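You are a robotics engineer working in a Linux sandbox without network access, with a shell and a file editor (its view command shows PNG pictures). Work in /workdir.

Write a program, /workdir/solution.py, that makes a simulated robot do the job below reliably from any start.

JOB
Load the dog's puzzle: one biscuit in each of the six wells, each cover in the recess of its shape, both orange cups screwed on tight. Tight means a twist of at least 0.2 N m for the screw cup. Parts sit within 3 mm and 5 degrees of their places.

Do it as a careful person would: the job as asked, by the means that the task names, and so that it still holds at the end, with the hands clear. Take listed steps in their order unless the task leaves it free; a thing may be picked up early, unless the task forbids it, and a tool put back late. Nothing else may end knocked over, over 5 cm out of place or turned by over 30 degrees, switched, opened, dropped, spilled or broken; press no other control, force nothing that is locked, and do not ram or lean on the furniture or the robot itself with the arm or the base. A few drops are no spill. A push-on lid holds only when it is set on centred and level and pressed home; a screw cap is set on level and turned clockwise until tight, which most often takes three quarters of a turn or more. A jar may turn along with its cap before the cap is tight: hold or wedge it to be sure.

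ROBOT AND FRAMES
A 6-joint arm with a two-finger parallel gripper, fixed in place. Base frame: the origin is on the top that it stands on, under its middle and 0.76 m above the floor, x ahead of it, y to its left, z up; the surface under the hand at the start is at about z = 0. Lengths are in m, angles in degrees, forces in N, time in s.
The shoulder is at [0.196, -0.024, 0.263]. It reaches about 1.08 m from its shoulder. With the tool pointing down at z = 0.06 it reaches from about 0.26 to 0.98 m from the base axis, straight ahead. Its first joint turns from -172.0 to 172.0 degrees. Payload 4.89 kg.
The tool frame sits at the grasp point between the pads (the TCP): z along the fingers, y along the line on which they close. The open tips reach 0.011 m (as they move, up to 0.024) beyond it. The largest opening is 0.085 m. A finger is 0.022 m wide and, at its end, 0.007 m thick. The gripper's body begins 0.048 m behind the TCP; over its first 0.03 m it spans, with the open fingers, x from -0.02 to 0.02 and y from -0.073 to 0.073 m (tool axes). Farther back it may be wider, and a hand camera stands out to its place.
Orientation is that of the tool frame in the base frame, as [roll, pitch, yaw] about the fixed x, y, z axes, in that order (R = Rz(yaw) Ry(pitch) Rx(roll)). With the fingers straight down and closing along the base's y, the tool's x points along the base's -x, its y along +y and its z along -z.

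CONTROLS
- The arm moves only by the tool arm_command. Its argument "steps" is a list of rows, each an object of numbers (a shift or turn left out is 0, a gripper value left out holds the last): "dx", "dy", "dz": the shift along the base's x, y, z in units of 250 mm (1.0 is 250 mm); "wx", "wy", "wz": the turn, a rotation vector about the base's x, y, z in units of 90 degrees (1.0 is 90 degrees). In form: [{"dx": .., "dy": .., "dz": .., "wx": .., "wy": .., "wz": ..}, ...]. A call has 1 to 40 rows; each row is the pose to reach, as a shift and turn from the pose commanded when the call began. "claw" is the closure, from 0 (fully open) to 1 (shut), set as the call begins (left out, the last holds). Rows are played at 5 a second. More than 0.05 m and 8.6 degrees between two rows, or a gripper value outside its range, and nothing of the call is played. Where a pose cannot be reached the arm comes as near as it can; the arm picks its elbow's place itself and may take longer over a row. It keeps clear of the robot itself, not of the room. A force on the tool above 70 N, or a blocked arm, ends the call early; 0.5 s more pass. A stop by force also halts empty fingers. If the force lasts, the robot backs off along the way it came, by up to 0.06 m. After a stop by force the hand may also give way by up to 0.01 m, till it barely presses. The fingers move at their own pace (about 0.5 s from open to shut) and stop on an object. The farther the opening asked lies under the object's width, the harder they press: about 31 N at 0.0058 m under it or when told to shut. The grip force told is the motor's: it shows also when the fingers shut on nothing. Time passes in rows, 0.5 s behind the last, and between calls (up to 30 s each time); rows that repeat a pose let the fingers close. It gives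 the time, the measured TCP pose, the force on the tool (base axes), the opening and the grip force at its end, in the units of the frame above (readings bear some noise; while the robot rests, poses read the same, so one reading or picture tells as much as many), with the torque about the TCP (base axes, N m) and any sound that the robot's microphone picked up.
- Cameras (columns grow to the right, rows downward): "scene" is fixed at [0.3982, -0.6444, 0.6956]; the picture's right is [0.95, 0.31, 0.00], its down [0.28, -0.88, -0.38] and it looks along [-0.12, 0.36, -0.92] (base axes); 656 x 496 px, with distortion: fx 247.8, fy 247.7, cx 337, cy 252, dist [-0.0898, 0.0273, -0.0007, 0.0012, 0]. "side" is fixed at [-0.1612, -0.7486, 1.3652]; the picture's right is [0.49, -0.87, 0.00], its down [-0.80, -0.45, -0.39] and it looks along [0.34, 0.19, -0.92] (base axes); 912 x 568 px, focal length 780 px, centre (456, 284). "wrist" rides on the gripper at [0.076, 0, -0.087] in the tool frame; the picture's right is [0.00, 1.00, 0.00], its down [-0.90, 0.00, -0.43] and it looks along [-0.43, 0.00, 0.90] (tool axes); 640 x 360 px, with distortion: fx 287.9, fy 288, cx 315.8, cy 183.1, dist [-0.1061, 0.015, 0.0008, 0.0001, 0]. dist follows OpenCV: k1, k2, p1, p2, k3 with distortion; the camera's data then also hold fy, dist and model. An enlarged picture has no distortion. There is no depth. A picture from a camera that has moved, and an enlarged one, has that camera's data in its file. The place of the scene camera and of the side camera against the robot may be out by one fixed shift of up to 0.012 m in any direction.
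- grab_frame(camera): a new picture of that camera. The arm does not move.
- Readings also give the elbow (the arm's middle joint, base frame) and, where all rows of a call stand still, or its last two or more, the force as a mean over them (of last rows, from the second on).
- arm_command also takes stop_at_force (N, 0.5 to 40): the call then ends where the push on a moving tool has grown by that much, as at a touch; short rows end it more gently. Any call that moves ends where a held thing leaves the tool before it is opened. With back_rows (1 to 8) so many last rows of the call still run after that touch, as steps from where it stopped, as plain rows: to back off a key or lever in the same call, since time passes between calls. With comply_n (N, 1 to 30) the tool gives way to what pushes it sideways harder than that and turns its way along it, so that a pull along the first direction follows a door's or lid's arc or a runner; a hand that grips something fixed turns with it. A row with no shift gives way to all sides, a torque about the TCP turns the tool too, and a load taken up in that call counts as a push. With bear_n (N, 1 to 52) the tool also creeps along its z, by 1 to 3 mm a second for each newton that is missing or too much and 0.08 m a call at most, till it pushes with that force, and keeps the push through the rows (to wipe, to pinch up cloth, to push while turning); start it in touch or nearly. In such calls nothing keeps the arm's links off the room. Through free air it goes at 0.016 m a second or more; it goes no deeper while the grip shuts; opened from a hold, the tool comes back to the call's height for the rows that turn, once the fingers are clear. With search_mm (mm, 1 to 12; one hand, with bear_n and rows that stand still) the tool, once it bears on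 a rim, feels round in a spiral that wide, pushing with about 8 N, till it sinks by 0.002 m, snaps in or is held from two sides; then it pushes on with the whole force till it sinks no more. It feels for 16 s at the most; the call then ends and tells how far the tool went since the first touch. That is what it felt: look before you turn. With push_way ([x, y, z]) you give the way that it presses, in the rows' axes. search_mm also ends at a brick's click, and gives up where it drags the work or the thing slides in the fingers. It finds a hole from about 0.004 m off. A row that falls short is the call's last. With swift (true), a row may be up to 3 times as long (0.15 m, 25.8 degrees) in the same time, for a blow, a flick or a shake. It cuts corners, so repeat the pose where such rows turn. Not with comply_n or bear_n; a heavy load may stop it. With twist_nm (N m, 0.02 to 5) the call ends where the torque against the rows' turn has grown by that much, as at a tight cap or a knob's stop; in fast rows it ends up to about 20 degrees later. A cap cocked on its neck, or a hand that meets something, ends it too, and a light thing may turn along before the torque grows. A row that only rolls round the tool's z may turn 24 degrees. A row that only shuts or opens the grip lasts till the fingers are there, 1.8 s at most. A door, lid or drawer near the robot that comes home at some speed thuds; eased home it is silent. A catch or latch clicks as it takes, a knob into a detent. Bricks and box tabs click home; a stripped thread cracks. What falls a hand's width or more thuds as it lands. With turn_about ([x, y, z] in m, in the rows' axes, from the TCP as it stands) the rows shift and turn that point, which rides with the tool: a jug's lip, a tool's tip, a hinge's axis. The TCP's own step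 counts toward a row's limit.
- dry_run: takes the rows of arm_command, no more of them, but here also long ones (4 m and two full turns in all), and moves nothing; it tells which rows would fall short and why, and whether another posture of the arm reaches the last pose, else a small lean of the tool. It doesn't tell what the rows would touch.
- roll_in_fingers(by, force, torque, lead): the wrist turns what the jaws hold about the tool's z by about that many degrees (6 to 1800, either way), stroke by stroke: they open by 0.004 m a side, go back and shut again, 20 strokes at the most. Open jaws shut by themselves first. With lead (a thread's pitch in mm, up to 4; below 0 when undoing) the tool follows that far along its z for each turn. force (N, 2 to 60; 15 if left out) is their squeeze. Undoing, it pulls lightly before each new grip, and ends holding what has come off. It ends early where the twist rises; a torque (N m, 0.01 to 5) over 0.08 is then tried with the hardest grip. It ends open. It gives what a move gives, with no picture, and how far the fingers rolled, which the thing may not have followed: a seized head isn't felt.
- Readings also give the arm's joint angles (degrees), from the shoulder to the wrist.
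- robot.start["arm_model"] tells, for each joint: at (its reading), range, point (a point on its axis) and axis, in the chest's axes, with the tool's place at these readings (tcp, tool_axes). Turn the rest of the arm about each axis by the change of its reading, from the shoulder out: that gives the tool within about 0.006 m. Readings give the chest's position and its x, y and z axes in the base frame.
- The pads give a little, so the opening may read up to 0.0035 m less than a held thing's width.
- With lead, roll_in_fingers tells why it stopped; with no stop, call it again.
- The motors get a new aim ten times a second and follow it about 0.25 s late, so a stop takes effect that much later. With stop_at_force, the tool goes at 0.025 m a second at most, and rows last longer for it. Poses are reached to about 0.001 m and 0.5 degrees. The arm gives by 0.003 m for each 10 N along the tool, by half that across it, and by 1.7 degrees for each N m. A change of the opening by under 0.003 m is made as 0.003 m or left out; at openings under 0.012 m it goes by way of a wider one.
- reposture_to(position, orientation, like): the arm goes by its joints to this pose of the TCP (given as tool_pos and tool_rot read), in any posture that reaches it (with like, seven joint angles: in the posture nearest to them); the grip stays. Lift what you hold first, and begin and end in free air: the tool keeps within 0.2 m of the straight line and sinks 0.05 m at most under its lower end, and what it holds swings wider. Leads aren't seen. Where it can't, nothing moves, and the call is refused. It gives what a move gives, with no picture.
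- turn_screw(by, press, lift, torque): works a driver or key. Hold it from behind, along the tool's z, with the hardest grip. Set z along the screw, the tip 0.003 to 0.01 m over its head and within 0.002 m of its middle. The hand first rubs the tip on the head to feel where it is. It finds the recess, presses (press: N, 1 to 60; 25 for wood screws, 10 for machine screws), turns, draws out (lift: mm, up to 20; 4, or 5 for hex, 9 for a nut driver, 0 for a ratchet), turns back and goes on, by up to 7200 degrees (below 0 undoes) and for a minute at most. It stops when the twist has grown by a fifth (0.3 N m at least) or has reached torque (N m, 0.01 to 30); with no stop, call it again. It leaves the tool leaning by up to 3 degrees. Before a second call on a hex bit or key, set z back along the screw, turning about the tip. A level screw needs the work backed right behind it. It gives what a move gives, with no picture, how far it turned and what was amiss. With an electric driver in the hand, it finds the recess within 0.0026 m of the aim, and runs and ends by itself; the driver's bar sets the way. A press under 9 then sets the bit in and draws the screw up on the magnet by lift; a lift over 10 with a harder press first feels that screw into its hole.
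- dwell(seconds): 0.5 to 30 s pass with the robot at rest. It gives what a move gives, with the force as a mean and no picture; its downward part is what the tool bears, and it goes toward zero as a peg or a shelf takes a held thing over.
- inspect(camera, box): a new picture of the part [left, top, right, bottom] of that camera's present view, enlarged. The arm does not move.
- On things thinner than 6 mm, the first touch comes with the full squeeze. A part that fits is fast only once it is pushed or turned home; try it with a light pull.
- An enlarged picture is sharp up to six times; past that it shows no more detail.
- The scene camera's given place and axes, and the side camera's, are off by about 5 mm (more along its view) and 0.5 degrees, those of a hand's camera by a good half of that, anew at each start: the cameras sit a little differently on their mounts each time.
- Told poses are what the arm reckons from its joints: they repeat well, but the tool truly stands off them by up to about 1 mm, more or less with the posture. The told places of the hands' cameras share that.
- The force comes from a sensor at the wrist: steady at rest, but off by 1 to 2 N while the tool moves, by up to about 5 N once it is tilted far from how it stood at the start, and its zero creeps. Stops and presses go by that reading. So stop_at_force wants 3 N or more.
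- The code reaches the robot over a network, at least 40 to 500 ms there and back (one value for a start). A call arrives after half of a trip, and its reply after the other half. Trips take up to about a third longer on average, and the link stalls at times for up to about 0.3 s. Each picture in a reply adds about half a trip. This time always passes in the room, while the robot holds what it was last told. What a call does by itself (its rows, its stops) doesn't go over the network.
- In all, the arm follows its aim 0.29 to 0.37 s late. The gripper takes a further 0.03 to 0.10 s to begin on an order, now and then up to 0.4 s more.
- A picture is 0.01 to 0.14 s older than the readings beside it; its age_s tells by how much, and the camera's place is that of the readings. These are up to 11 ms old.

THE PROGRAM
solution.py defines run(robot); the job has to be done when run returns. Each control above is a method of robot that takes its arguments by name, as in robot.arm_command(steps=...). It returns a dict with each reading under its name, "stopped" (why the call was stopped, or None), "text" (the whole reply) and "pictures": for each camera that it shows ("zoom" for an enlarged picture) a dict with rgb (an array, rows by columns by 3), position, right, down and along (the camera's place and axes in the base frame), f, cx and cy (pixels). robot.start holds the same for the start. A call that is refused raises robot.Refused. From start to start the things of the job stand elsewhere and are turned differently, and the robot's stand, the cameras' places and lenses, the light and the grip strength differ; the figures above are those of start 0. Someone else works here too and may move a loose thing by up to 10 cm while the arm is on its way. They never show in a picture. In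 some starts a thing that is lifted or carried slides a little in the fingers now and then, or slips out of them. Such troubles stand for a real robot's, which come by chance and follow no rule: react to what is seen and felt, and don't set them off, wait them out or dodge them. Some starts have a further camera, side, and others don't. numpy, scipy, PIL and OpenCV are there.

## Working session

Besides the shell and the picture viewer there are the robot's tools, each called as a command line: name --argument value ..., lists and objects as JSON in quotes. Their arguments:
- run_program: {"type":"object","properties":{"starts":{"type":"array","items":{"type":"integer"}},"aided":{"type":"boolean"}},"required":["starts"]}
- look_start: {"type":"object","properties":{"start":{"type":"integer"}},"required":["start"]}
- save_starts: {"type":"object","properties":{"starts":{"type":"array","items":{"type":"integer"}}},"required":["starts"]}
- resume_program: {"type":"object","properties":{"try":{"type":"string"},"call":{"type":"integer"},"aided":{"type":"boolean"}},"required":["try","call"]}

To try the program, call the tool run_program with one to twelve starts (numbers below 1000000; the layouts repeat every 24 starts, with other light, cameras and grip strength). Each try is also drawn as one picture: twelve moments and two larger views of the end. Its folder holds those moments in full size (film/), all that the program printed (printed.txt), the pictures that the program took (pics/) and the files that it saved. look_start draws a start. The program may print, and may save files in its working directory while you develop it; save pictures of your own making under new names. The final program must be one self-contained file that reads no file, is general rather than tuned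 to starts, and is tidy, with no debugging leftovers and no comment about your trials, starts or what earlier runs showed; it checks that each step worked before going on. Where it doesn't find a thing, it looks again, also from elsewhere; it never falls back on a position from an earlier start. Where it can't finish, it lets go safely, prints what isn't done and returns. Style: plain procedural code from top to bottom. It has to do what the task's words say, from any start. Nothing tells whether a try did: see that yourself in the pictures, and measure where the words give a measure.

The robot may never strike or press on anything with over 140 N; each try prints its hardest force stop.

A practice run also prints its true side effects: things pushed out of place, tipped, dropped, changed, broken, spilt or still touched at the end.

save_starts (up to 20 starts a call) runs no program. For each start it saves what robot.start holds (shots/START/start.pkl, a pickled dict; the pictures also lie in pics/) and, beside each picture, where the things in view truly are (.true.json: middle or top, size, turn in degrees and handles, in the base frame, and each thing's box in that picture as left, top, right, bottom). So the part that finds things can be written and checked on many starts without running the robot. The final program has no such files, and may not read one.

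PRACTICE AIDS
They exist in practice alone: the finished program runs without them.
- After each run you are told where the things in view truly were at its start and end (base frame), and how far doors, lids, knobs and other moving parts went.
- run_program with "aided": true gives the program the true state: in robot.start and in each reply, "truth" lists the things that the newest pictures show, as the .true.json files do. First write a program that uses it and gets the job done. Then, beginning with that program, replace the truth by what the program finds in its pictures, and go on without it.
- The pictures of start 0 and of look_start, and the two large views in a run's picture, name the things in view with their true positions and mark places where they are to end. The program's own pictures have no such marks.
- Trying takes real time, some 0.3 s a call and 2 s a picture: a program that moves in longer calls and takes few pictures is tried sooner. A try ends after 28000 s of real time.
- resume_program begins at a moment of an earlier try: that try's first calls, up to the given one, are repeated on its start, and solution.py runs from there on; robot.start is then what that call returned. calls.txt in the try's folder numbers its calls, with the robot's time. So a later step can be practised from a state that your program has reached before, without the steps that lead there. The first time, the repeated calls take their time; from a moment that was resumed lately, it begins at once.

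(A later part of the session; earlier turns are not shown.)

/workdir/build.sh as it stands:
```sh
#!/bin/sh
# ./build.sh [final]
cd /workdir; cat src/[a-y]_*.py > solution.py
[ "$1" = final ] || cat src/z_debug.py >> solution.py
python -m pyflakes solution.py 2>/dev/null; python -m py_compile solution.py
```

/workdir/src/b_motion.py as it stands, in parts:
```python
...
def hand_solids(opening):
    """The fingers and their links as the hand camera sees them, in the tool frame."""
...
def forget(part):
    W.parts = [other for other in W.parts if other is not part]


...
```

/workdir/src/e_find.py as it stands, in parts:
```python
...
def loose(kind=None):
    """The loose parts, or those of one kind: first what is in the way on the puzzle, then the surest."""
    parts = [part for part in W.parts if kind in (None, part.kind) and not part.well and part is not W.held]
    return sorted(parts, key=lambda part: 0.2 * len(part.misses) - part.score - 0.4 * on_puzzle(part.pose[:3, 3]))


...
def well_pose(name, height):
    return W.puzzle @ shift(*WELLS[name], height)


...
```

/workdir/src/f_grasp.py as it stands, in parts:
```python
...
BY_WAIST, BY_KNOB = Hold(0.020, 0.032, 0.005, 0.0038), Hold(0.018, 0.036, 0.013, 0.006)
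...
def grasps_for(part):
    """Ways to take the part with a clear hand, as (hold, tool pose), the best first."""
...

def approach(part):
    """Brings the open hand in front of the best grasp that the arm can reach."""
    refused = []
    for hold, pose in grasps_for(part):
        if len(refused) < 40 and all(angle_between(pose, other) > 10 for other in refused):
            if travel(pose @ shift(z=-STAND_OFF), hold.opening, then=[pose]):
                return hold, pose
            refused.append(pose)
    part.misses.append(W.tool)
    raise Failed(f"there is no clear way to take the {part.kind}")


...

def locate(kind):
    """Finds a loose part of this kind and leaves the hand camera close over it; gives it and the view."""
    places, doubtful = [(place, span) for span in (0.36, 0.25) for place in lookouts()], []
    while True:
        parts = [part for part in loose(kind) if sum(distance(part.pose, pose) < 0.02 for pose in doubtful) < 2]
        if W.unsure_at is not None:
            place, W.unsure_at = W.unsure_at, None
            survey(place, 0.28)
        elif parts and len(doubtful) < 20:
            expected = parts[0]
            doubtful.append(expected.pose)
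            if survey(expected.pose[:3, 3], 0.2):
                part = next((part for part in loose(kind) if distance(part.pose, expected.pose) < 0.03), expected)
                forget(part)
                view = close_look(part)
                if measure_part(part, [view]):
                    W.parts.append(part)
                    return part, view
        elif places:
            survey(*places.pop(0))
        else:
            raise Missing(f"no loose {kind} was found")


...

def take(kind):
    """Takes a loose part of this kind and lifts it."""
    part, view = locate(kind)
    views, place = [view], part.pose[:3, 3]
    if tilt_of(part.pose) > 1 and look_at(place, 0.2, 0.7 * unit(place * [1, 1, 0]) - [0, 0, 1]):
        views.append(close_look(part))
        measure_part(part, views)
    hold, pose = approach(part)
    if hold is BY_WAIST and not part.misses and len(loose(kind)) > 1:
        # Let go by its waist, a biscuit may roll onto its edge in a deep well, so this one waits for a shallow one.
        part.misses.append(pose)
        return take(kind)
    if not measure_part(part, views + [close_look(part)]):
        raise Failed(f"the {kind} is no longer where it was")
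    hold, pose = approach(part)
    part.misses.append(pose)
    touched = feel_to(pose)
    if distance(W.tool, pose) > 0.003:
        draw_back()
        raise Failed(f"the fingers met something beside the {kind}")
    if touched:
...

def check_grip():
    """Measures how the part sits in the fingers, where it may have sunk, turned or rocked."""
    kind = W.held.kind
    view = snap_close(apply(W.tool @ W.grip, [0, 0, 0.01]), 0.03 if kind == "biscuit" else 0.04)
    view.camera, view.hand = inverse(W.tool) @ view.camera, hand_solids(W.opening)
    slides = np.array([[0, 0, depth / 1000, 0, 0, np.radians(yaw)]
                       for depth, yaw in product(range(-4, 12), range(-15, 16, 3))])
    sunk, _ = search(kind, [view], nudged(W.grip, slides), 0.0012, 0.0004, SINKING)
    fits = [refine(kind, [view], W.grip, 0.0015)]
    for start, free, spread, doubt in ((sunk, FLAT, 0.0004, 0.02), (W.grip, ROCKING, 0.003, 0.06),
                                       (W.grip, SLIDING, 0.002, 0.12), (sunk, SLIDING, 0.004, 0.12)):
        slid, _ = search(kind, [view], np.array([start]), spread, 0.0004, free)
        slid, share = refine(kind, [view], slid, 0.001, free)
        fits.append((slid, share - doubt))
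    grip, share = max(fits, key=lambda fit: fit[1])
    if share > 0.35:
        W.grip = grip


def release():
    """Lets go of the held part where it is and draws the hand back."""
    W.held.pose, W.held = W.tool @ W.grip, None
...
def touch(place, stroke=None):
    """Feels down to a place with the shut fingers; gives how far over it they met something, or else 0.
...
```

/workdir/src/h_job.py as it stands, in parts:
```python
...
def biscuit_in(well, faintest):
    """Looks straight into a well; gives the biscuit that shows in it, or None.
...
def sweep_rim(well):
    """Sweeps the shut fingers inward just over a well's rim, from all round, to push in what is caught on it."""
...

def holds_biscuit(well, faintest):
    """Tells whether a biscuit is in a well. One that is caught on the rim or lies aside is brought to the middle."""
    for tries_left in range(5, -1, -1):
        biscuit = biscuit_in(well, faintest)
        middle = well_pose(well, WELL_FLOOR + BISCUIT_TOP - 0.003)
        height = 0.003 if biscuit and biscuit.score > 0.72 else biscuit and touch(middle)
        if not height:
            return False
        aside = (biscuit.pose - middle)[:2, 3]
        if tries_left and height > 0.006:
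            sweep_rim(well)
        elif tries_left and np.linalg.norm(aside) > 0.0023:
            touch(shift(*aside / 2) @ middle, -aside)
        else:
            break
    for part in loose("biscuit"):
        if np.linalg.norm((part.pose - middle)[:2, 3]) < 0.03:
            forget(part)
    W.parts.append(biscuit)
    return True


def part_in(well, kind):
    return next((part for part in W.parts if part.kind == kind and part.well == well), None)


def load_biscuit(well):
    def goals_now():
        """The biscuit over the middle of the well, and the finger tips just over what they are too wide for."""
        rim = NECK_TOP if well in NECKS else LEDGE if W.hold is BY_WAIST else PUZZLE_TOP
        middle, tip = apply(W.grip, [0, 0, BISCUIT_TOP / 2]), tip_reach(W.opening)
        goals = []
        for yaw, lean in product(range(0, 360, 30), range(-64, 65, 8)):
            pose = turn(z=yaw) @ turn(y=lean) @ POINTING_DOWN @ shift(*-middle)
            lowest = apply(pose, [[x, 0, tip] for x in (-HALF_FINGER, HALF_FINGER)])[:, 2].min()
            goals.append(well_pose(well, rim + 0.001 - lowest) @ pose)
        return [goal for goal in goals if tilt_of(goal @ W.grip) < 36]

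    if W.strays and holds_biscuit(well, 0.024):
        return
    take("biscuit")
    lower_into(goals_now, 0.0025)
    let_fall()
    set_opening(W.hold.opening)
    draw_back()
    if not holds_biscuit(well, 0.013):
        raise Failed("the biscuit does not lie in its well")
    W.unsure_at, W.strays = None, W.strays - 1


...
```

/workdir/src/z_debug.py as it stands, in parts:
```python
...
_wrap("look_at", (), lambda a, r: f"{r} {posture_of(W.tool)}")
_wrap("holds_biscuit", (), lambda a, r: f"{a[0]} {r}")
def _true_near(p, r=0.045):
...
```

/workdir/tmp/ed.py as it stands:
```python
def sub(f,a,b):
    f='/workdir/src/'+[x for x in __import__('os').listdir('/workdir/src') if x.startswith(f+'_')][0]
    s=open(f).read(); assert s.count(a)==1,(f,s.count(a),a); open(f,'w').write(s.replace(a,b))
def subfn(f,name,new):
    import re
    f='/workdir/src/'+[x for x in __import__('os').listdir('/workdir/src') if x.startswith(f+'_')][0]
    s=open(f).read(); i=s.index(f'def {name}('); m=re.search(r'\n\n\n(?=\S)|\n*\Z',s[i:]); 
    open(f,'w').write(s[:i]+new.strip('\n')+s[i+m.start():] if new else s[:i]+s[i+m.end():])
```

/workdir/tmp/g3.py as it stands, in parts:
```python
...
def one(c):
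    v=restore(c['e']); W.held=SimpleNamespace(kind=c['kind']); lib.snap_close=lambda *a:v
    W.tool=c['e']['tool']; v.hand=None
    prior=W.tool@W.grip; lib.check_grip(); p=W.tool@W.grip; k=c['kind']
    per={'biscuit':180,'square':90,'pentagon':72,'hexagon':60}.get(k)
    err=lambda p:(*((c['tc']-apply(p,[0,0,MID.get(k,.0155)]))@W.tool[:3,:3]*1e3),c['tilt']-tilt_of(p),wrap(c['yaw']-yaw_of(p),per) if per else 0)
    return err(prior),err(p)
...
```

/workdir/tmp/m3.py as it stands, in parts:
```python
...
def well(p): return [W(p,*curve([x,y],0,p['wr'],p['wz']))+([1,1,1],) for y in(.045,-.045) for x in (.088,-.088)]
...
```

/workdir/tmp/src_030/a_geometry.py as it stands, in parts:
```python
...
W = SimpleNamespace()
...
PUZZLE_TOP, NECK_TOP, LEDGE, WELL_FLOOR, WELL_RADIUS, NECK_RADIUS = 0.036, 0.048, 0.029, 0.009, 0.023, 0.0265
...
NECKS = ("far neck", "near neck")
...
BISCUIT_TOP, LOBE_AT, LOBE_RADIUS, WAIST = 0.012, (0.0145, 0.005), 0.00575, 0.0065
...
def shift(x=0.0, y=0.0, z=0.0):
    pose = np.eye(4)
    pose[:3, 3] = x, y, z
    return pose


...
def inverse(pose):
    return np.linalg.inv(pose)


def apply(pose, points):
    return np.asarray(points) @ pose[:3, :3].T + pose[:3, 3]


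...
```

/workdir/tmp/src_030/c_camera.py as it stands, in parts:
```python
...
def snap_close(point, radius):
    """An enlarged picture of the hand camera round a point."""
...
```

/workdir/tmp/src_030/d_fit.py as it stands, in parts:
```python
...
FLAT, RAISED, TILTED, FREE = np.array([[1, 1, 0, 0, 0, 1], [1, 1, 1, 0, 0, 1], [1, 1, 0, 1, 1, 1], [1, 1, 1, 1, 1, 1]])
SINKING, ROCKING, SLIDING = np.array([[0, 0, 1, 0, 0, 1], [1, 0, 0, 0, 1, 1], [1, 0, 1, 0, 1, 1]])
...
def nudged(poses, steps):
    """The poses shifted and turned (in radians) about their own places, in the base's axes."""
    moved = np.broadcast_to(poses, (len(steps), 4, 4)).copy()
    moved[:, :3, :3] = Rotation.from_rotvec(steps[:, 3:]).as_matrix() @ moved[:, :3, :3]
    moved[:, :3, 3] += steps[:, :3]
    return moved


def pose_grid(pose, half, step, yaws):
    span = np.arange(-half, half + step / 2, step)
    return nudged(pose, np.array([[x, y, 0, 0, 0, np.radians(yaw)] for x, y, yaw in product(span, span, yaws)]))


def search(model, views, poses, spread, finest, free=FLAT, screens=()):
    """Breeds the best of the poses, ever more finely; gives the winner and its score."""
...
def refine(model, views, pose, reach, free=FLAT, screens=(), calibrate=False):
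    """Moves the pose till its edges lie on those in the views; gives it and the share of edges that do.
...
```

```bash
cd /workdir/tmp; python - <<'E'
from ed import *
subfn('f','check_grip','''
def check_grip():
    """Measures how the part sits in the fingers, where it may have sunk, shifted, turned or rocked."""
    kind = W.held.kind
    view = snap_close(apply(W.tool @ W.grip, [0, 0, 0.01]), 0.03 if kind == "biscuit" else 0.04)
    view.camera, view.hand = inverse(W.tool) @ view.camera, hand_solids(W.opening)
    sinks = np.array([[0, 0, depth / 1000, 0, 0, np.radians(yaw)]
                      for depth, yaw in product(range(-4, 12), range(-15, 16, 3))])
    sunk, _ = search(kind, [view], nudged(W.grip, sinks), 0.0012, 0.0004, SINKING)
    shifted = pose_grid(W.grip, 0.004, 0.001, (-3, 0, 3))
    fits = [refine(kind, [view], W.grip, 0.0015)]
    for starts, free, spread, doubt in (([sunk], FLAT, 0.0004, 0.02), (shifted, FLAT, 0.0008, 0.06),
                                        ([W.grip], ROCKING, 0.003, 0.06), ([W.grip], SLIDING, 0.002, 0.12),
                                        ([sunk], SLIDING, 0.004, 0.12)):
        slid, _ = search(kind, [view], np.array(starts), spread, 0.0004, free)
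        slid, share = refine(kind, [view], slid, 0.001, free)
        fits.append((slid, share - doubt))
    grip, share = max(fits, key=lambda fit: fit[1])
    if share > 0.35:
        W.grip = grip
''')
sub('f','''    hold, pose = approach(part)
    if hold is BY_WAIST and not part.misses and len(loose(kind)) > 1:
        # Let go by its waist, a biscuit may roll onto its edge in a deep well, so this one waits for a shallow one.
        part.misses.append(pose)
        return take(kind)
''','''    approach(part)
''')
sub('f','''def take(kind):
    """Takes a loose part of this kind and lifts it."""
    part, view = locate(kind)''','''def take(kind, suits=None):
    """Takes a loose part of this kind, if it can one that suits, and lifts it."""
    part, view = locate(kind, suits)''')
sub('f','def locate(kind):','def locate(kind, suits):')
sub('f','expected = parts[0]','expected = next(filter(suits, parts), parts[0])')
sub('h','''    if W.strays and holds_biscuit(well, 0.024):
        return
    take("biscuit")
''','''    def suits(part):
        """Let go by its waist, a biscuit may roll onto its edge in a neck; such a one waits for a shallow well."""
        return well not in NECKS or not part.misses and any(hold is not BY_WAIST for hold, _ in grasps_for(part)[:1])

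    if W.strays and holds_biscuit(well, 0.024):
        return
    take("biscuit", suits)
''')
subfn('h','holds_biscuit','''
def holds_biscuit(well, faintest):
    """Tells whether a biscuit is in a well. One that is caught on the rim or lies aside is brought to the middle."""
    for tries_left in reversed(range(6)):
        biscuit = biscuit_in(well, faintest)
        if biscuit is None:
            return False
        middle = well_pose(well, WELL_FLOOR + BISCUIT_TOP - 0.003)
        # Where the picture does not plainly show a biscuit lying flat, the fingers feel how high it stands.
        height = 0.003 if biscuit.score > 0.72 else touch(middle)
        if not height:
            return False
        aside = (biscuit.pose - middle)[:2, 3]
        if tries_left and height > 0.006:
            sweep_rim(well)
        elif tries_left and np.linalg.norm(aside) > 0.0023:
            touch(shift(*aside / 2) @ middle, -aside)
        else:
            break
    for part in loose("biscuit"):
        if np.linalg.norm((part.pose - middle)[:2, 3]) < 0.03:
            forget(part)
    W.parts.append(biscuit)
    return True
''')
E
python g3.py b | tail -3; cd ..; ./build.sh; awk 'length>120{print FILENAME": "FNR}' src/[a-y]*; grep -n "W.strays\|W.falls\|W.dropped" src/*
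```

```text
018_start97 109 biscuit 0.04 prior [-0.9 -0.8  2.8  1.   1.5] after [-2.9 -1.   2.8  1.   0.1] true tilt 1
029_start164 94 biscuit 0.04 prior [ 0.6 -0.6  3.6  1.   0.8] after [-0.7 -0.6  3.6  1.   0. ] true tilt 1
biscuit 409 rms prior [ 0.98  0.8   0.76 33.2   0.74] after [ 0.89  0.9   0.67 33.2   0.56] med [ 0.14 -0.25 -0.12  0.   -0.02]
src/b_motion.py:175:    W.held, W.unsure_at, W.strays = None, (W.tool @ W.grip)[:3, 3] * [1, 1, 0], W.strays + 1
src/h_job.py:132:    if W.strays and holds_biscuit(well, 0.024):
src/h_job.py:141:    W.unsure_at, W.strays = None, W.strays - 1
```

run_program --starts '[166,167,168,169,170,171,172,173,174,175,176,177]' --aided true

```text
start 166: the program ran to its end; ended at 842 s after 459 calls; force stops 0; side effects: none; picture: runs/034_start166/film.png
truly, at the start (base frame, m): dog puzzle middle [0.615, 0.12, 0.024], turned 45.0 degrees; bone biscuit middle [0.427, -0.051, 0.016], turned -101.0 degrees; bone biscuit middle [0.442, -0.216, 0.012], turned -69.0 degrees; bone biscuit middle [0.535, -0.039, 0.011], turned -49.0 degrees; bone biscuit middle [0.378, -0.149, 0.016], turned -53.0 degrees; bone biscuit middle [0.355, -0.293, 0.006], turned -66.0 degrees; bone biscuit middle [0.34, -0.233, 0.012], turned 61.0 degrees; square cover middle [0.938, 0.37, 0.026], turned 45.0 degrees; pentagon cover middle [0.691, 0.353, 0.025], turned -99.0 degrees; round cover middle [0.83, 0.307, 0.026], turned -126.0 degrees; hexagon cover middle [0.865, 0.443, 0.026], turned 45.0 degrees; screw cup middle [0.91, 0.229, 0.017], turned -64.0 degrees; screw cup middle [0.786, 0.233, 0.022], turned 122.0 degrees; biscuit board middle [0.4, -0.095, 0.005], turned 45.0 degrees
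truly, at the end (base frame, m): dog puzzle middle [0.614, 0.12, 0.024], turned 45.0 degrees; bone biscuit middle [0.709, 0.15, 0.015], turned -71.0 degrees; bone biscuit middle [0.582, 0.152, 0.015], turned -10.0 degrees; bone biscuit middle [0.584, 0.026, 0.015], turned -41.0 degrees; bone biscuit middle [0.644, 0.214, 0.015], turned 20.0 degrees; bone biscuit middle [0.646, 0.088, 0.015], turned -9.0 degrees; bone biscuit middle [0.519, 0.089, 0.015], turned 50.0 degrees; square cover middle [0.52, 0.089, 0.045], turned 45.0 degrees; pentagon cover middle [0.647, 0.213, 0.045], turned -100.0 degrees; round cover middle [0.583, 0.025, 0.045], turned -162.0 degrees; hexagon cover middle [0.708, 0.15, 0.045], turned 45.0 degrees; screw cup middle [0.645, 0.088, 0.048], turned 105.0 degrees; screw cup middle [0.582, 0.152, 0.048], turned -65.0 degrees; leaflet middle [0.432, 0.304, 0.133], turned 45.0 degrees; biscuit board middle [0.4, -0.095, 0.005], turned 45.0 degrees; cover board middle [0.831, 0.336, 0.005], turned 45.0 degrees
At the square well: the biscuit slipped out of the fingers.
At the round well: the biscuit is no longer where it was.
At the far neck well: the cup slipped out of the fingers.
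The puzzle is loaded.

start 167: the program ran to its end; ended at 1015 s after 440 calls; force stops 0; side effects: none; picture: runs/034_start167/film.png
truly, at the start (base frame, m): dog puzzle middle [0.504, -0.461, 0.024], turned -176.0 degrees; bone biscuit middle [0.174, -0.287, 0.016], turned 151.0 degrees; bone biscuit middle [0.191, -0.458, 0.013], turned 155.0 degrees; bone biscuit middle [0.076, -0.412, 0.011], turned -110.0 degrees; bone biscuit middle [0.095, -0.279, 0.016], turned 71.0 degrees; bone biscuit middle [0.294, -0.335, 0.016], turned 31.0 degrees; bone biscuit middle [0.232, -0.308, 0.016], turned 62.0 degrees; square cover middle [0.925, -0.402, 0.026], turned 0.0 degrees; pentagon cover middle [0.728, -0.348, 0.026], turned 56.0 degrees; round cover middle [0.825, -0.402, 0.026], turned 0.0 degrees; hexagon cover middle [0.925, -0.298, 0.026], turned 0.0 degrees; screw cup middle [0.721, -0.476, 0.017], turned -151.0 degrees; screw cup middle [0.763, -0.25, 0.022], turned 172.0 degrees; pepper mill middle [0.521, 0.08, 0.09], turned 96.0 degrees; pillar candle middle [0.608, 0.085, 0.067], turned 0.0 degrees; pillar candle middle [0.704, 0.084, 0.047], turned 1.0 degrees
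truly, at the end (base frame, m): dog puzzle middle [0.504, -0.46, 0.024], turned -177.0 degrees; bone biscuit middle [0.589, -0.41, 0.015], turned -171.0 degrees; bone biscuit middle [0.413, -0.419, 0.015], turned 179.0 degrees; bone biscuit middle [0.501, -0.414, 0.015], turned -53.0 degrees; bone biscuit middle [0.594, -0.5, 0.015], turned 126.0 degrees; bone biscuit middle [0.418, -0.508, 0.015], turned 34.0 degrees; bone biscuit middle [0.507, -0.505, 0.015], turned 98.0 degrees; square cover middle [0.594, -0.501, 0.045], turned 3.0 degrees; pentagon cover middle [0.417, -0.507, 0.045], turned 39.0 degrees; round cover middle [0.589, -0.41, 0.045], turned -25.0 degrees; hexagon cover middle [0.413, -0.42, 0.045], turned -57.0 degrees; screw cup middle [0.506, -0.505, 0.048], turned 10.0 degrees; screw cup middle [0.502, -0.415, 0.048], turned -20.0 degrees; leaflet middle [0.45, -0.085, 0.133], turned -6.0 degrees
The puzzle is loaded.

start 168: the program ran to its end; ended at 779 s after 411 calls; force stops 0; side effects: none; picture: runs/034_start168/film.png
truly, at the start (base frame, m): dog puzzle middle [0.329, -0.508, 0.024], turned -85.0 degrees; bone biscuit middle [0.331, -0.182, 0.016], turned 133.0 degrees; bone biscuit middle [0.204, -0.285, 0.006], turned -162.0 degrees; bone biscuit middle [0.41, -0.092, 0.016], turned -1.0 degrees; bone biscuit middle [0.229, -0.089, 0.011], turned -92.0 degrees; bone biscuit middle [0.232, -0.166, 0.015], turned 57.0 degrees; bone biscuit middle [0.285, -0.239, 0.016], turned 74.0 degrees; square cover middle [0.298, -0.925, 0.026], turned -90.0 degrees; pentagon cover middle [0.323, -0.714, 0.026], turned -8.0 degrees; round cover middle [0.319, -0.802, 0.026], turned -172.0 degrees; hexagon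 cover middle [0.402, -0.925, 0.026], turned -90.0 degrees; screw cup middle [0.208, -0.767, 0.012], turned -128.0 degrees; screw cup middle [0.402, -0.825, 0.022], turned -90.0 degrees; drinking glass middle [0.773, -0.326, 0.055], turned -6.0 degrees; biscuit board middle [0.335, -0.196, 0.005], turned -91.0 degrees; leaflet middle [0.597, -0.479, 0.133], turned -88.0 degrees
truly, at the end (base frame, m): dog puzzle middle [0.328, -0.506, 0.024], turned -86.0 degrees; bone biscuit middle [0.377, -0.591, 0.015], turned 126.0 degrees; bone biscuit middle [0.367, -0.416, 0.015], turned -160.0 degrees; bone biscuit middle [0.29, -0.597, 0.015], turned -53.0 degrees; bone biscuit middle [0.282, -0.509, 0.015], turned -119.0 degrees; bone biscuit middle [0.372, -0.502, 0.015], turned 75.0 degrees; bone biscuit middle [0.278, -0.422, 0.015], turned 66.0 degrees; square cover middle [0.366, -0.415, 0.045], turned -86.0 degrees; pentagon cover middle [0.38, -0.587, 0.045], turned -14.0 degrees; round cover middle [0.276, -0.421, 0.045], turned -167.0 degrees; hexagon cover middle [0.288, -0.597, 0.045], turned -146.0 degrees; screw cup middle [0.283, -0.509, 0.048], turned 75.0 degrees; screw cup middle [0.373, -0.503, 0.048], turned 93.0 degrees; leaflet middle [0.597, -0.479, 0.133], turned -88.0 degrees; biscuit board middle [0.335, -0.196, 0.005], turned -91.0 degrees; cover board middle [0.35, -0.825, 0.005], turned -90.0 degrees
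At the hexagon well: the fingers missed the biscuit.
The puzzle is loaded.

start 169: the program ran to its end; ended at 849 s after 439 calls; force stops 0; side effects: none; picture: runs/034_start169/film.png
truly, at the start (base frame, m): dog puzzle middle [0.513, -0.367, 0.024], turned 1.0 degrees; bone biscuit middle [0.11, -0.329, 0.016], turned 96.0 degrees; bone biscuit middle [0.117, -0.415, 0.016], turned 132.0 degrees; bone biscuit middle [0.326, -0.491, 0.006], turned -80.0 degrees; bone biscuit middle [0.187, -0.464, 0.012], turned 114.0 degrees; bone biscuit middle [0.165, -0.307, 0.016], turned -40.0 degrees; bone biscuit middle [0.27, -0.493, 0.006], turned 21.0 degrees; square cover middle [0.925, -0.402, 0.026], turned 0.0 degrees; pentagon cover middle [0.737, -0.305, 0.026], turned -44.0 degrees; round cover middle [0.825, -0.402, 0.026], turned 0.0 degrees; hexagon cover middle [0.925, -0.298, 0.026], turned 0.0 degrees; screw cup middle [0.732, -0.45, 0.022], turned 137.0 degrees; screw cup middle [0.825, -0.298, 0.022], turned 0.0 degrees; leaflet middle [0.492, -0.104, 0.133], turned -5.0 degrees; pepper mill middle [0.523, 0.094, 0.09], turned 103.0 degrees; pillar candle middle [0.609, 0.069, 0.067], turned 1.0 degrees
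truly, at the end (base frame, m): dog puzzle middle [0.513, -0.366, 0.024], turned 1.0 degrees; bone biscuit middle [0.601, -0.32, 0.015], turned 152.0 degrees; bone biscuit middle [0.512, -0.321, 0.015], turned 154.0 degrees; bone biscuit middle [0.425, -0.322, 0.015], turned -56.0 degrees; bone biscuit middle [0.425, -0.413, 0.015], turned 150.0 degrees; bone biscuit middle [0.601, -0.41, 0.015], turned 4.0 degrees; bone biscuit middle [0.513, -0.411, 0.015], turned 66.0 degrees; square cover middle [0.424, -0.322, 0.045], turned 0.0 degrees; pentagon cover middle [0.6, -0.316, 0.045], turned 1.0 degrees; round cover middle [0.425, -0.412, 0.045], turned -34.0 degrees; hexagon cover middle [0.602, -0.41, 0.045], turned 1.0 degrees; screw cup middle [0.512, -0.321, 0.048], turned -18.0 degrees; screw cup middle [0.513, -0.411, 0.048], turned 157.0 degrees; leaflet middle [0.493, -0.103, 0.133], turned -6.0 degrees
At the pentagon well: the fingers missed the biscuit.
The puzzle is loaded.

start 170: the program ran to its end; ended at 969 s after 429 calls; force stops 0; side effects: none; picture: runs/034_start170/film.png
truly, at the start (base frame, m): dog puzzle middle [0.58, -0.35, 0.024], turned 180.0 degrees; bone biscuit middle [0.8, -0.238, 0.011], turned 12.0 degrees; bone biscuit middle [0.751, -0.341, 0.012], turned 105.0 degrees; bone biscuit middle [0.874, -0.253, 0.016], turned 92.0 degrees; bone biscuit middle [0.934, -0.295, 0.016], turned 4.0 degrees; bone biscuit middle [1.05, -0.241, 0.006], turned 157.0 degrees; bone biscuit middle [0.896, -0.363, 0.016], turned 169.0 degrees; square cover middle [0.175, -0.298, 0.026], turned 180.0 degrees; pentagon cover middle [0.365, -0.437, 0.026], turned 95.0 degrees; round cover middle [0.333, -0.206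, 0.016], turned 98.0 degrees; hexagon cover middle [0.175, -0.402, 0.026], turned 180.0 degrees; screw cup middle [0.375, -0.298, 0.022], turned 180.0 degrees; screw cup middle [0.216, -0.474, 0.018], turned -2.0 degrees; cover board middle [0.275, -0.35, 0.005], turned 180.0 degrees; leaflet middle [0.687, -0.594, 0.133], turned -179.0 degrees
truly, at the end (base frame, m): dog puzzle middle [0.579, -0.349, 0.024], turned -180.0 degrees; bone biscuit middle [0.579, -0.305, 0.015], turned -5.0 degrees; bone biscuit middle [0.666, -0.304, 0.015], turned 100.0 degrees; bone biscuit middle [0.58, -0.394, 0.015], turned 62.0 degrees; bone biscuit middle [0.491, -0.305, 0.015], turned -26.0 degrees; bone biscuit middle [0.668, -0.392, 0.015], turned 106.0 degrees; bone biscuit middle [0.493, -0.395, 0.015], turned 150.0 degrees; square cover middle [0.667, -0.394, 0.045], turned -89.0 degrees; pentagon cover middle [0.489, -0.396, 0.045], turned 108.0 degrees; round cover middle [0.667, -0.304, 0.045], turned 124.0 degrees; hexagon cover middle [0.491, -0.305, 0.045], turned -119.0 degrees; screw cup middle [0.579, -0.304, 0.048], turned 38.0 degrees; screw cup middle [0.216, -0.474, 0.018], turned -2.0 degrees; biscuit board middle [0.885, -0.35, 0.005], turned -180.0 degrees
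At the square well: the biscuit slipped out of the fingers.
At the far neck well: no loose cup was found.
Not done: the cup of the far neck well.

start 171: the program ran to its end; ended at 943 s after 515 calls; force stops 6, the hardest at 70 N; side effects: none; picture: runs/034_start171/film.png
truly, at the start (base frame, m): dog puzzle middle [0.369, 0.073, 0.024], turned 141.0 degrees; bone biscuit middle [0.118, 0.168, 0.006], turned -57.0 degrees; bone biscuit middle [0.09, 0.41, 0.012], turned -43.0 degrees; bone biscuit middle [0.175, 0.376, 0.016], turned -35.0 degrees; bone biscuit middle [0.052, 0.311, 0.016], turned -6.0 degrees; bone biscuit middle [0.137, 0.323, 0.016], turned 160.0 degrees; bone biscuit middle [0.002, 0.35, 0.006], turned -88.0 degrees; square cover middle [0.476, -0.185, 0.016], turned 130.0 degrees; pentagon cover middle [0.633, 0.001, 0.026], turned -39.0 degrees; round cover middle [0.587, -0.129, 0.026], turned -146.0 degrees; hexagon cover middle [0.726, -0.158, 0.026], turned -45.0 degrees; screw cup middle [0.511, -0.09, 0.022], turned -45.0 degrees; screw cup middle [0.655, -0.087, 0.022], turned -45.0 degrees; leaflet middle [0.586, 0.299, 0.133], turned -43.0 degrees; drinking glass middle [0.578, 0.539, 0.055], turned 46.0 degrees; drinking glass middle [0.649, 0.469, 0.055], turned 49.0 degrees
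truly, at the end (base frame, m): dog puzzle middle [0.362, 0.084, 0.024], turned 125.0 degrees; bone biscuit middle [0.348, 0.182, 0.015], turned -72.0 degrees; bone biscuit middle [0.399, 0.112, 0.015], turned -115.0 degrees; bone biscuit middle [0.327, 0.057, 0.015], turned -82.0 degrees; bone biscuit middle [0.377, -0.016, 0.015], turned -111.0 degrees; bone biscuit middle [0.454, 0.037, 0.015], turned 67.0 degrees; bone biscuit middle [0.276, 0.13, 0.015], turned -174.0 degrees; square cover middle [0.377, -0.014, 0.045], turned 125.0 degrees; pentagon cover middle [0.277, 0.132, 0.045], turned -19.0 degrees; round cover middle [0.45, 0.039, 0.045], turned -133.0 degrees; hexagon cover middle [0.349, 0.181, 0.045], turned 5.0 degrees; screw cup middle [0.326, 0.058, 0.048], turned 156.0 degrees; screw cup middle [0.399, 0.11, 0.048], turned 162.0 degrees; leaflet middle [0.586, 0.299, 0.133], turned -43.0 degrees; biscuit board middle [0.187, 0.308, 0.005], turned -45.0 degrees; cover board middle [0.634, -0.14, 0.005], turned -49.0 degrees
At the near neck well: the biscuit slipped out of the fingers.
At the far neck well: the hand met something hard.
At the far neck well: the hand met something hard.
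At the far neck well: the hand met something hard.
At the far neck well: the hand met something hard.
At the far neck well: the hand met something hard.
At the far neck well: the hand met something hard.
The puzzle is loaded.

start 172: the program ran to its end; ended at 936 s after 472 calls; force stops 0; side effects: none; picture: runs/034_start172/film.png
truly, at the start (base frame, m): dog puzzle middle [0.51, -0.354, 0.024], turned -179.0 degrees; bone biscuit middle [0.042, -0.255, 0.006], turned 115.0 degrees; bone biscuit middle [0.312, -0.361, 0.016], turned -52.0 degrees; bone biscuit middle [0.252, -0.233, 0.016], turned -169.0 degrees; bone biscuit middle [0.316, -0.3, 0.016], turned 103.0 degrees; bone biscuit middle [0.162, -0.361, 0.015], turned -66.0 degrees; bone biscuit middle [0.107, -0.348, 0.016], turned -133.0 degrees; square cover middle [0.925, -0.302, 0.026], turned 0.0 degrees; pentagon cover middle [0.766, -0.397, 0.016], turned -174.0 degrees; round cover middle [0.825, -0.302, 0.026], turned 0.0 degrees; hexagon cover middle [0.925, -0.198, 0.026], turned 0.0 degrees; screw cup middle [0.705, -0.289, 0.022], turned 23.0 degrees; screw cup middle [0.766, -0.174, 0.022], turned -149.0 degrees; pillar candle middle [0.609, 0.18, 0.067], turned 2.0 degrees; pepper mill middle [0.524, 0.183, 0.09], turned 100.0 degrees; pillar candle middle [0.696, 0.177, 0.047], turned -1.0 degrees
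truly, at the end (base frame, m): dog puzzle middle [0.509, -0.353, 0.024], turned -179.0 degrees; bone biscuit middle [0.597, -0.397, 0.015], turned -178.0 degrees; bone biscuit middle [0.508, -0.308, 0.015], turned -27.0 degrees; bone biscuit middle [0.51, -0.398, 0.015], turned -144.0 degrees; bone biscuit middle [0.421, -0.401, 0.015], turned 119.0 degrees; bone biscuit middle [0.419, -0.311, 0.015], turned -23.0 degrees; bone biscuit middle [0.596, -0.307, 0.015], turned -84.0 degrees; square cover middle [0.598, -0.396, 0.045], turned 1.0 degrees; pentagon cover middle [0.421, -0.403, 0.045], turned -179.0 degrees; round cover middle [0.596, -0.305, 0.045], turned -22.0 degrees; hexagon cover middle [0.42, -0.31, 0.045], turned -59.0 degrees; screw cup middle [0.508, -0.308, 0.048], turned -173.0 degrees; screw cup middle [0.51, -0.398, 0.048], turned 4.0 degrees; leaflet middle [0.463, -0.006, 0.133], turned -7.0 degrees
At the square well: the biscuit is no longer where it was.
The puzzle is loaded.

start 173: the program ran to its end; ended at 795 s after 441 calls; force stops 0; side effects: none; picture: runs/034_start173/film.png
truly, at the start (base frame, m): dog puzzle middle [0.256, -0.508, 0.024], turned 155.0 degrees; bone biscuit middle [0.247, -0.084, 0.016], turned 38.0 degrees; bone biscuit middle [0.224, -0.151, 0.012], turned -47.0 degrees; bone biscuit middle [0.413, -0.085, 0.016], turned 14.0 degrees; bone biscuit middle [0.223, -0.228, 0.012], turned -170.0 degrees; bone biscuit middle [0.381, -0.163, 0.016], turned 131.0 degrees; bone biscuit middle [0.325, -0.264, 0.016], turned 59.0 degrees; square cover middle [0.202, -0.807, 0.016], turned -42.0 degrees; pentagon cover middle [0.405, -0.725, 0.026], turned -90.0 degrees; round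 cover middle [0.298, -0.825, 0.026], turned -90.0 degrees; hexagon cover middle [0.402, -0.925, 0.026], turned -90.0 degrees; screw cup middle [0.314, -0.744, 0.022], turned 8.0 degrees; screw cup middle [0.402, -0.825, 0.022], turned -90.0 degrees
truly, at the end (base frame, m): dog puzzle middle [0.256, -0.507, 0.024], turned 155.0 degrees; bone biscuit middle [0.316, -0.585, 0.015], turned 6.0 degrees; bone biscuit middle [0.174, -0.164, 0.006], turned -48.0 degrees; bone biscuit middle [0.157, -0.511, 0.015], turned -53.0 degrees; bone biscuit middle [0.236, -0.547, 0.015], turned -132.0 degrees; bone biscuit middle [0.353, -0.505, 0.015], turned 97.0 degrees; bone biscuit middle [0.275, -0.467, 0.015], turned 38.0 degrees; square cover middle [0.317, -0.585, 0.045], turned -25.0 degrees; pentagon cover middle [0.159, -0.513, 0.045], turned -133.0 degrees; round cover middle [0.355, -0.504, 0.045], turned -69.0 degrees; hexagon cover middle [0.402, -0.925, 0.026], turned -90.0 degrees; screw cup middle [0.237, -0.548, 0.048], turned -170.0 degrees; screw cup middle [0.275, -0.467, 0.048], turned 95.0 degrees; cover board middle [0.35, -0.825, 0.005], turned -90.0 degrees; leaflet middle [0.615, -0.476, 0.133], turned -93.0 degrees; biscuit board middle [0.338, -0.18, 0.005], turned -90.0 degrees
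At the square well: the biscuit is no longer where it was.
At the hexagon well: there is no clear way to take the biscuit.
At the hexagon well: there is no clear way to take the biscuit.
At the hexagon well: there is no clear way to take the biscuit.
At the hexagon well: there is no clear way to take the biscuit.
At the hexagon well: there is no clear way to take the biscuit.
At the hexagon well: there is no clear way to take the biscuit.
At the hexagon well: there is no clear way to take the biscuit.
At the hexagon well: there is no clear way to take the biscuit.
At the hexagon well: there is no clear way to take the biscuit.
At the hexagon well: there is no clear way to take the biscuit.
At the hexagon well: there is no clear way to take the biscuit.
At the hexagon well: there is no clear way to take the biscuit.
At the hexagon well: there is no clear way to take the biscuit.
At the hexagon well: there is no clear way to take the biscuit.
Not done: the biscuit of the hexagon well.
Not done: the cover of the hexagon well.

start 174: the program ran to its end; ended at 948 s after 419 calls; force stops 0; side effects: none; picture: runs/034_start174/film.png
truly, at the start (base frame, m): dog puzzle middle [0.58, 0.156, 0.024], turned 45.0 degrees; bone biscuit middle [0.297, -0.106, 0.016], turned 91.0 degrees; bone biscuit middle [0.445, -0.115, 0.016], turned -27.0 degrees; bone biscuit middle [0.285, -0.174, 0.012], turned 52.0 degrees; bone biscuit middle [0.501, -0.109, 0.006], turned 134.0 degrees; bone biscuit middle [0.351, -0.158, 0.016], turned 85.0 degrees; bone biscuit middle [0.539, -0.071, 0.006], turned 16.0 degrees; square cover middle [0.709, 0.469, 0.021], turned -43.0 degrees; pentagon cover middle [0.645, 0.384, 0.023], turned -44.0 degrees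; round cover middle [0.847, 0.212, 0.016], turned 69.0 degrees; hexagon cover middle [0.829, 0.479, 0.026], turned 45.0 degrees; screw cup middle [0.813, 0.311, 0.022], turned -5.0 degrees; screw cup middle [0.759, 0.408, 0.022], turned 45.0 degrees; leaflet middle [0.379, 0.281, 0.133], turned 44.0 degrees; pepper mill middle [0.272, 0.463, 0.09], turned 145.0 degrees; drinking glass middle [0.246, 0.371, 0.055], turned 135.0 degrees
truly, at the end (base frame, m): dog puzzle middle [0.578, 0.155, 0.024], turned 45.0 degrees; bone biscuit middle [0.609, 0.249, 0.015], turned 169.0 degrees; bone biscuit middle [0.548, 0.06, 0.015], turned 21.0 degrees; bone biscuit middle [0.546, 0.186, 0.015], turned 141.0 degrees; bone biscuit middle [0.486, 0.124, 0.015], turned 166.0 degrees; bone biscuit middle [0.672, 0.185, 0.015], turned 139.0 degrees; bone biscuit middle [0.61, 0.124, 0.015], turned 50.0 degrees; square cover middle [0.485, 0.125, 0.045], turned -45.0 degrees; pentagon cover middle [0.611, 0.252, 0.045], turned -27.0 degrees; round cover middle [0.549, 0.061, 0.045], turned 58.0 degrees; hexagon cover middle [0.672, 0.186, 0.045], turned -15.0 degrees; screw cup middle [0.61, 0.123, 0.048], turned 175.0 degrees; screw cup middle [0.547, 0.187, 0.048], turned -130.0 degrees; leaflet middle [0.377, 0.283, 0.133], turned 44.0 degrees
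The puzzle is loaded.

start 175: the program ran to its end; ended at 813 s after 429 calls; force stops 0; side effects: none; picture: runs/034_start175/film.png
truly, at the start (base frame, m): dog puzzle middle [0.507, -0.36, 0.024], turned -4.0 degrees; bone biscuit middle [0.044, -0.41, 0.006], turned 0.0 degrees; bone biscuit middle [0.144, -0.382, 0.016], turned -56.0 degrees; bone biscuit middle [0.111, -0.313, 0.016], turned 104.0 degrees; bone biscuit middle [0.236, -0.381, 0.016], turned -82.0 degrees; bone biscuit middle [0.198, -0.495, 0.006], turned 111.0 degrees; bone biscuit middle [0.292, -0.35, 0.016], turned -180.0 degrees; square cover middle [0.925, -0.402, 0.026], turned 0.0 degrees; pentagon cover middle [0.725, -0.295, 0.026], turned 0.0 degrees; round cover middle [0.809, -0.299, 0.026], turned 85.0 degrees; hexagon cover middle [0.925, -0.298, 0.026], turned 0.0 degrees; screw cup middle [0.764, -0.376, 0.022], turned 5.0 degrees; screw cup middle [0.793, -0.487, 0.012], turned -168.0 degrees; leaflet middle [0.44, -0.134, 0.133], turned 1.0 degrees; cover board middle [0.825, -0.35, 0.005], turned 0.0 degrees
truly, at the end (base frame, m): dog puzzle middle [0.506, -0.359, 0.024], turned -5.0 degrees; bone biscuit middle [0.414, -0.397, 0.015], turned 90.0 degrees; bone biscuit middle [0.597, -0.321, 0.015], turned 0.0 degrees; bone biscuit middle [0.59, -0.411, 0.015], turned 147.0 degrees; bone biscuit middle [0.502, -0.403, 0.015], turned -62.0 degrees; bone biscuit middle [0.508, -0.316, 0.015], turned 145.0 degrees; bone biscuit middle [0.422, -0.307, 0.015], turned 174.0 degrees; square cover middle [0.422, -0.306, 0.045], turned -5.0 degrees; pentagon cover middle [0.597, -0.318, 0.045], turned -5.0 degrees; round cover middle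 [0.414, -0.396, 0.045], turned 39.0 degrees; hexagon cover middle [0.59, -0.411, 0.045], turned -5.0 degrees; screw cup middle [0.502, -0.403, 0.048], turned 175.0 degrees; screw cup middle [0.51, -0.314, 0.048], turned -2.0 degrees; leaflet middle [0.443, -0.133, 0.133], turned 0.0 degrees
At the round well: the biscuit is no longer where it was.
The puzzle is loaded.

start 176: the program ran to its end; ended at 895 s after 435 calls; force stops 0; side effects: none; picture: runs/034_start176/film.png
truly, at the start (base frame, m): dog puzzle middle [0.52, -0.35, 0.024], turned 0.0 degrees; bone biscuit middle [0.073, -0.238, 0.006], turned 94.0 degrees; bone biscuit middle [0.273, -0.493, 0.006], turned 94.0 degrees; bone biscuit middle [0.054, -0.465, 0.006], turned -148.0 degrees; bone biscuit middle [0.202, -0.356, 0.016], turned -28.0 degrees; bone biscuit middle [0.119, -0.464, 0.012], turned 89.0 degrees; bone biscuit middle [0.347, -0.352, 0.013], turned -65.0 degrees; square cover middle [0.925, -0.402, 0.026], turned 0.0 degrees; pentagon cover middle [0.752, -0.49, 0.016], turned -36.0 degrees; round cover middle [0.825, -0.402, 0.026], turned 0.0 degrees; hexagon cover middle [0.925, -0.298, 0.026], turned 0.0 degrees; screw cup middle [0.733, -0.343, 0.022], turned 123.0 degrees; screw cup middle [0.825, -0.298, 0.022], turned 0.0 degrees; leaflet middle [0.435, -0.098, 0.133], turned -1.0 degrees; cover board middle [0.825, -0.35, 0.005], turned 0.0 degrees; pillar candle middle [0.696, 0.085, 0.047], turned 0.0 degrees
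truly, at the end (base frame, m): dog puzzle middle [0.518, -0.349, 0.024], turned 0.0 degrees; bone biscuit middle [0.607, -0.393, 0.015], turned 150.0 degrees; bone biscuit middle [0.43, -0.304, 0.015], turned 123.0 degrees; bone biscuit middle [0.518, -0.394, 0.015], turned -116.0 degrees; bone biscuit middle [0.605, -0.303, 0.015], turned 42.0 degrees; bone biscuit middle [0.517, -0.304, 0.015], turned 152.0 degrees; bone biscuit middle [0.431, -0.394, 0.015], turned -68.0 degrees; square cover middle [0.43, -0.304, 0.045], turned -90.0 degrees; pentagon cover middle [0.606, -0.3, 0.045], turned 0.0 degrees; round cover middle [0.431, -0.394, 0.045], turned -23.0 degrees; hexagon cover middle [0.607, -0.394, 0.045], turned 0.0 degrees; screw cup middle [0.518, -0.304, 0.048], turned -118.0 degrees; screw cup middle [0.518, -0.394, 0.048], turned 156.0 degrees; leaflet middle [0.435, -0.097, 0.133], turned -2.0 degrees
At the near neck well: the biscuit is no longer where it was.
The puzzle is loaded.

start 177: the program ran to its end; ended at 900 s after 409 calls; force stops 0; side effects: none; picture: runs/034_start177/film.png
truly, at the start (base frame, m): dog puzzle middle [0.52, -0.35, 0.024], turned 0.0 degrees; bone biscuit middle [0.059, -0.406, 0.006], turned 120.0 degrees; bone biscuit middle [0.15, -0.387, 0.016], turned -41.0 degrees; bone biscuit middle [0.272, -0.423, 0.016], turned 147.0 degrees; bone biscuit middle [0.125, -0.28, 0.016], turned 18.0 degrees; bone biscuit middle [0.107, -0.492, 0.006], turned 103.0 degrees; bone biscuit middle [0.221, -0.351, 0.016], turned 18.0 degrees; square cover middle [0.713, -0.492, 0.016], turned 9.0 degrees; pentagon cover middle [0.725, -0.294, 0.026], turned 0.0 degrees; round cover middle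 [0.825, -0.402, 0.026], turned 0.0 degrees; hexagon cover middle [0.925, -0.298, 0.026], turned 0.0 degrees; screw cup middle [0.725, -0.402, 0.022], turned 0.0 degrees; screw cup middle [0.825, -0.298, 0.022], turned 0.0 degrees; pepper mill middle [0.522, 0.054, 0.09], turned 104.0 degrees; drinking glass middle [0.425, 0.081, 0.055], turned 81.0 degrees; pillar candle middle [0.608, 0.085, 0.067], turned 0.0 degrees
truly, at the end (base frame, m): dog puzzle middle [0.52, -0.349, 0.024], turned 0.0 degrees; bone biscuit middle [0.431, -0.397, 0.015], turned -173.0 degrees; bone biscuit middle [0.608, -0.304, 0.015], turned 2.0 degrees; bone biscuit middle [0.431, -0.304, 0.015], turned -176.0 degrees; bone biscuit middle [0.606, -0.394, 0.015], turned 64.0 degrees; bone biscuit middle [0.519, -0.305, 0.015], turned 155.0 degrees; bone biscuit middle [0.519, -0.394, 0.015], turned 64.0 degrees; square cover middle [0.431, -0.304, 0.045], turned 0.0 degrees; pentagon cover middle [0.607, -0.301, 0.045], turned 0.0 degrees; round cover middle [0.431, -0.395, 0.045], turned -10.0 degrees; hexagon cover middle [0.608, -0.394, 0.045], turned -1.0 degrees; screw cup middle [0.52, -0.304, 0.048], turned -172.0 degrees; screw cup middle [0.52, -0.394, 0.048], turned 150.0 degrees; leaflet middle [0.467, -0.13, 0.133], turned 0.0 degrees
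The puzzle is loaded.
```

```bash
cd /workdir; for d in runs/034_*; do echo "== $d $(grep top_over $d/log.txt | awk '{printf "%s ", $NF}')"; grep -E 'FAILED|PRESS|END' $d/log.txt | cut -c1-200; done
```

```text
== runs/034_start166 -0.2 -0.0 0.7 0.9 0.2 0.2 
   FAILED line_up the biscuit slipped out of the fingers
   FAILED take the biscuit is no longer where it was
   FAILED take the cup slipped out of the fingers
 END robot 841.8 real 1607 cpu 85 calls 459 pics 120
== runs/034_start167 -0.6 -0.6 -0.7 -0.5 -0.4 -0.3 
 END robot 1015.1 real 1674 cpu 62 calls 440 pics 107
== runs/034_start168 -0.7 -0.2 -0.5 -0.4 -0.7 -0.3 
   FAILED take the fingers missed the biscuit
 END robot 779.1 real 1540 cpu 57 calls 411 pics 99
== runs/034_start169 -0.9 -0.1 -0.7 0.1 -0.3 -0.5 
   FAILED take the fingers missed the biscuit
 END robot 849.3 real 1512 cpu 71 calls 439 pics 105
== runs/034_start170 -0.5 -0.1 -0.5 0.2 -0.6 
   FAILED line_up the biscuit slipped out of the fingers
   FAILED take no loose cup was found
 END robot 968.5 real 1534 cpu 63 calls 429 pics 111
== runs/034_start171 -0.3 -0.3 -0.3 -0.4 -0.9 -0.2 
   FAILED line_up the biscuit slipped out of the fingers
   FAILED twist_tight the hand met something hard
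   FAILED twist_tight the hand met something hard
   FAILED twist_tight the hand met something hard
   FAILED twist_tight the hand met something hard
    FAILED set_opening the hand met something hard
   FAILED twist_tight the hand met something hard
 END robot 943.2 real 1912 cpu 64 calls 515 pics 117
== runs/034_start172 -0.1 0.2 -0.2 -0.0 -0.5 -0.2 
   FAILED take the biscuit is no longer where it was
 END robot 935.5 real 1629 cpu 67 calls 472 pics 115
== runs/034_start173 -0.8 -0.4 -0.3 -0.6 0.1 
   FAILED take the biscuit is no longer where it was
    FAILED approach there is no clear way to take the biscuit
    FAILED approach there is no clear way to take the biscuit
    FAILED approach there is no clear way to take the biscuit
    FAILED approach there is no clear way to take the biscuit
    FAILED approach there is no clear way to take the biscuit
    FAILED approach there is no clear way to take the biscuit
    FAILED approach there is no clear way to take the biscuit
    FAILED approach there is no clear way to take the biscuit
    FAILED approach there is no clear way to take the biscuit
    FAILED approach there is no clear way to take the biscuit
    FAILED approach there is no clear way to take the biscuit
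    FAILED approach there is no clear way to take the biscuit
    FAILED approach there is no clear way to take the biscuit
    FAILED approach there is no clear way to take the biscuit
 END robot 794.6 real 1526 cpu 106 calls 441 pics 131
== runs/034_start174 -1.1 -1.0 -0.6 -0.6 -1.1 -1.2 
 END robot 947.6 real 1577 cpu 63 calls 419 pics 102
== runs/034_start175 -0.9 -1.0 -0.4 -0.3 -0.8 -0.4 
   FAILED take the biscuit is no longer where it was
 END robot 812.9 real 1562 cpu 66 calls 429 pics 104
== runs/034_start176 -0.3 -0.5 -0.6 -0.7 -0.2 -0.4 
   FAILED take the biscuit is no longer where it was
 END robot 895.2 real 1544 cpu 68 calls 435 pics 105
== runs/034_start177 -0.8 -1.3 -0.9 -1.1 -0.7 -0.5 
 END robot 899.5 real 1537 cpu 61 calls 409 pics 98
```

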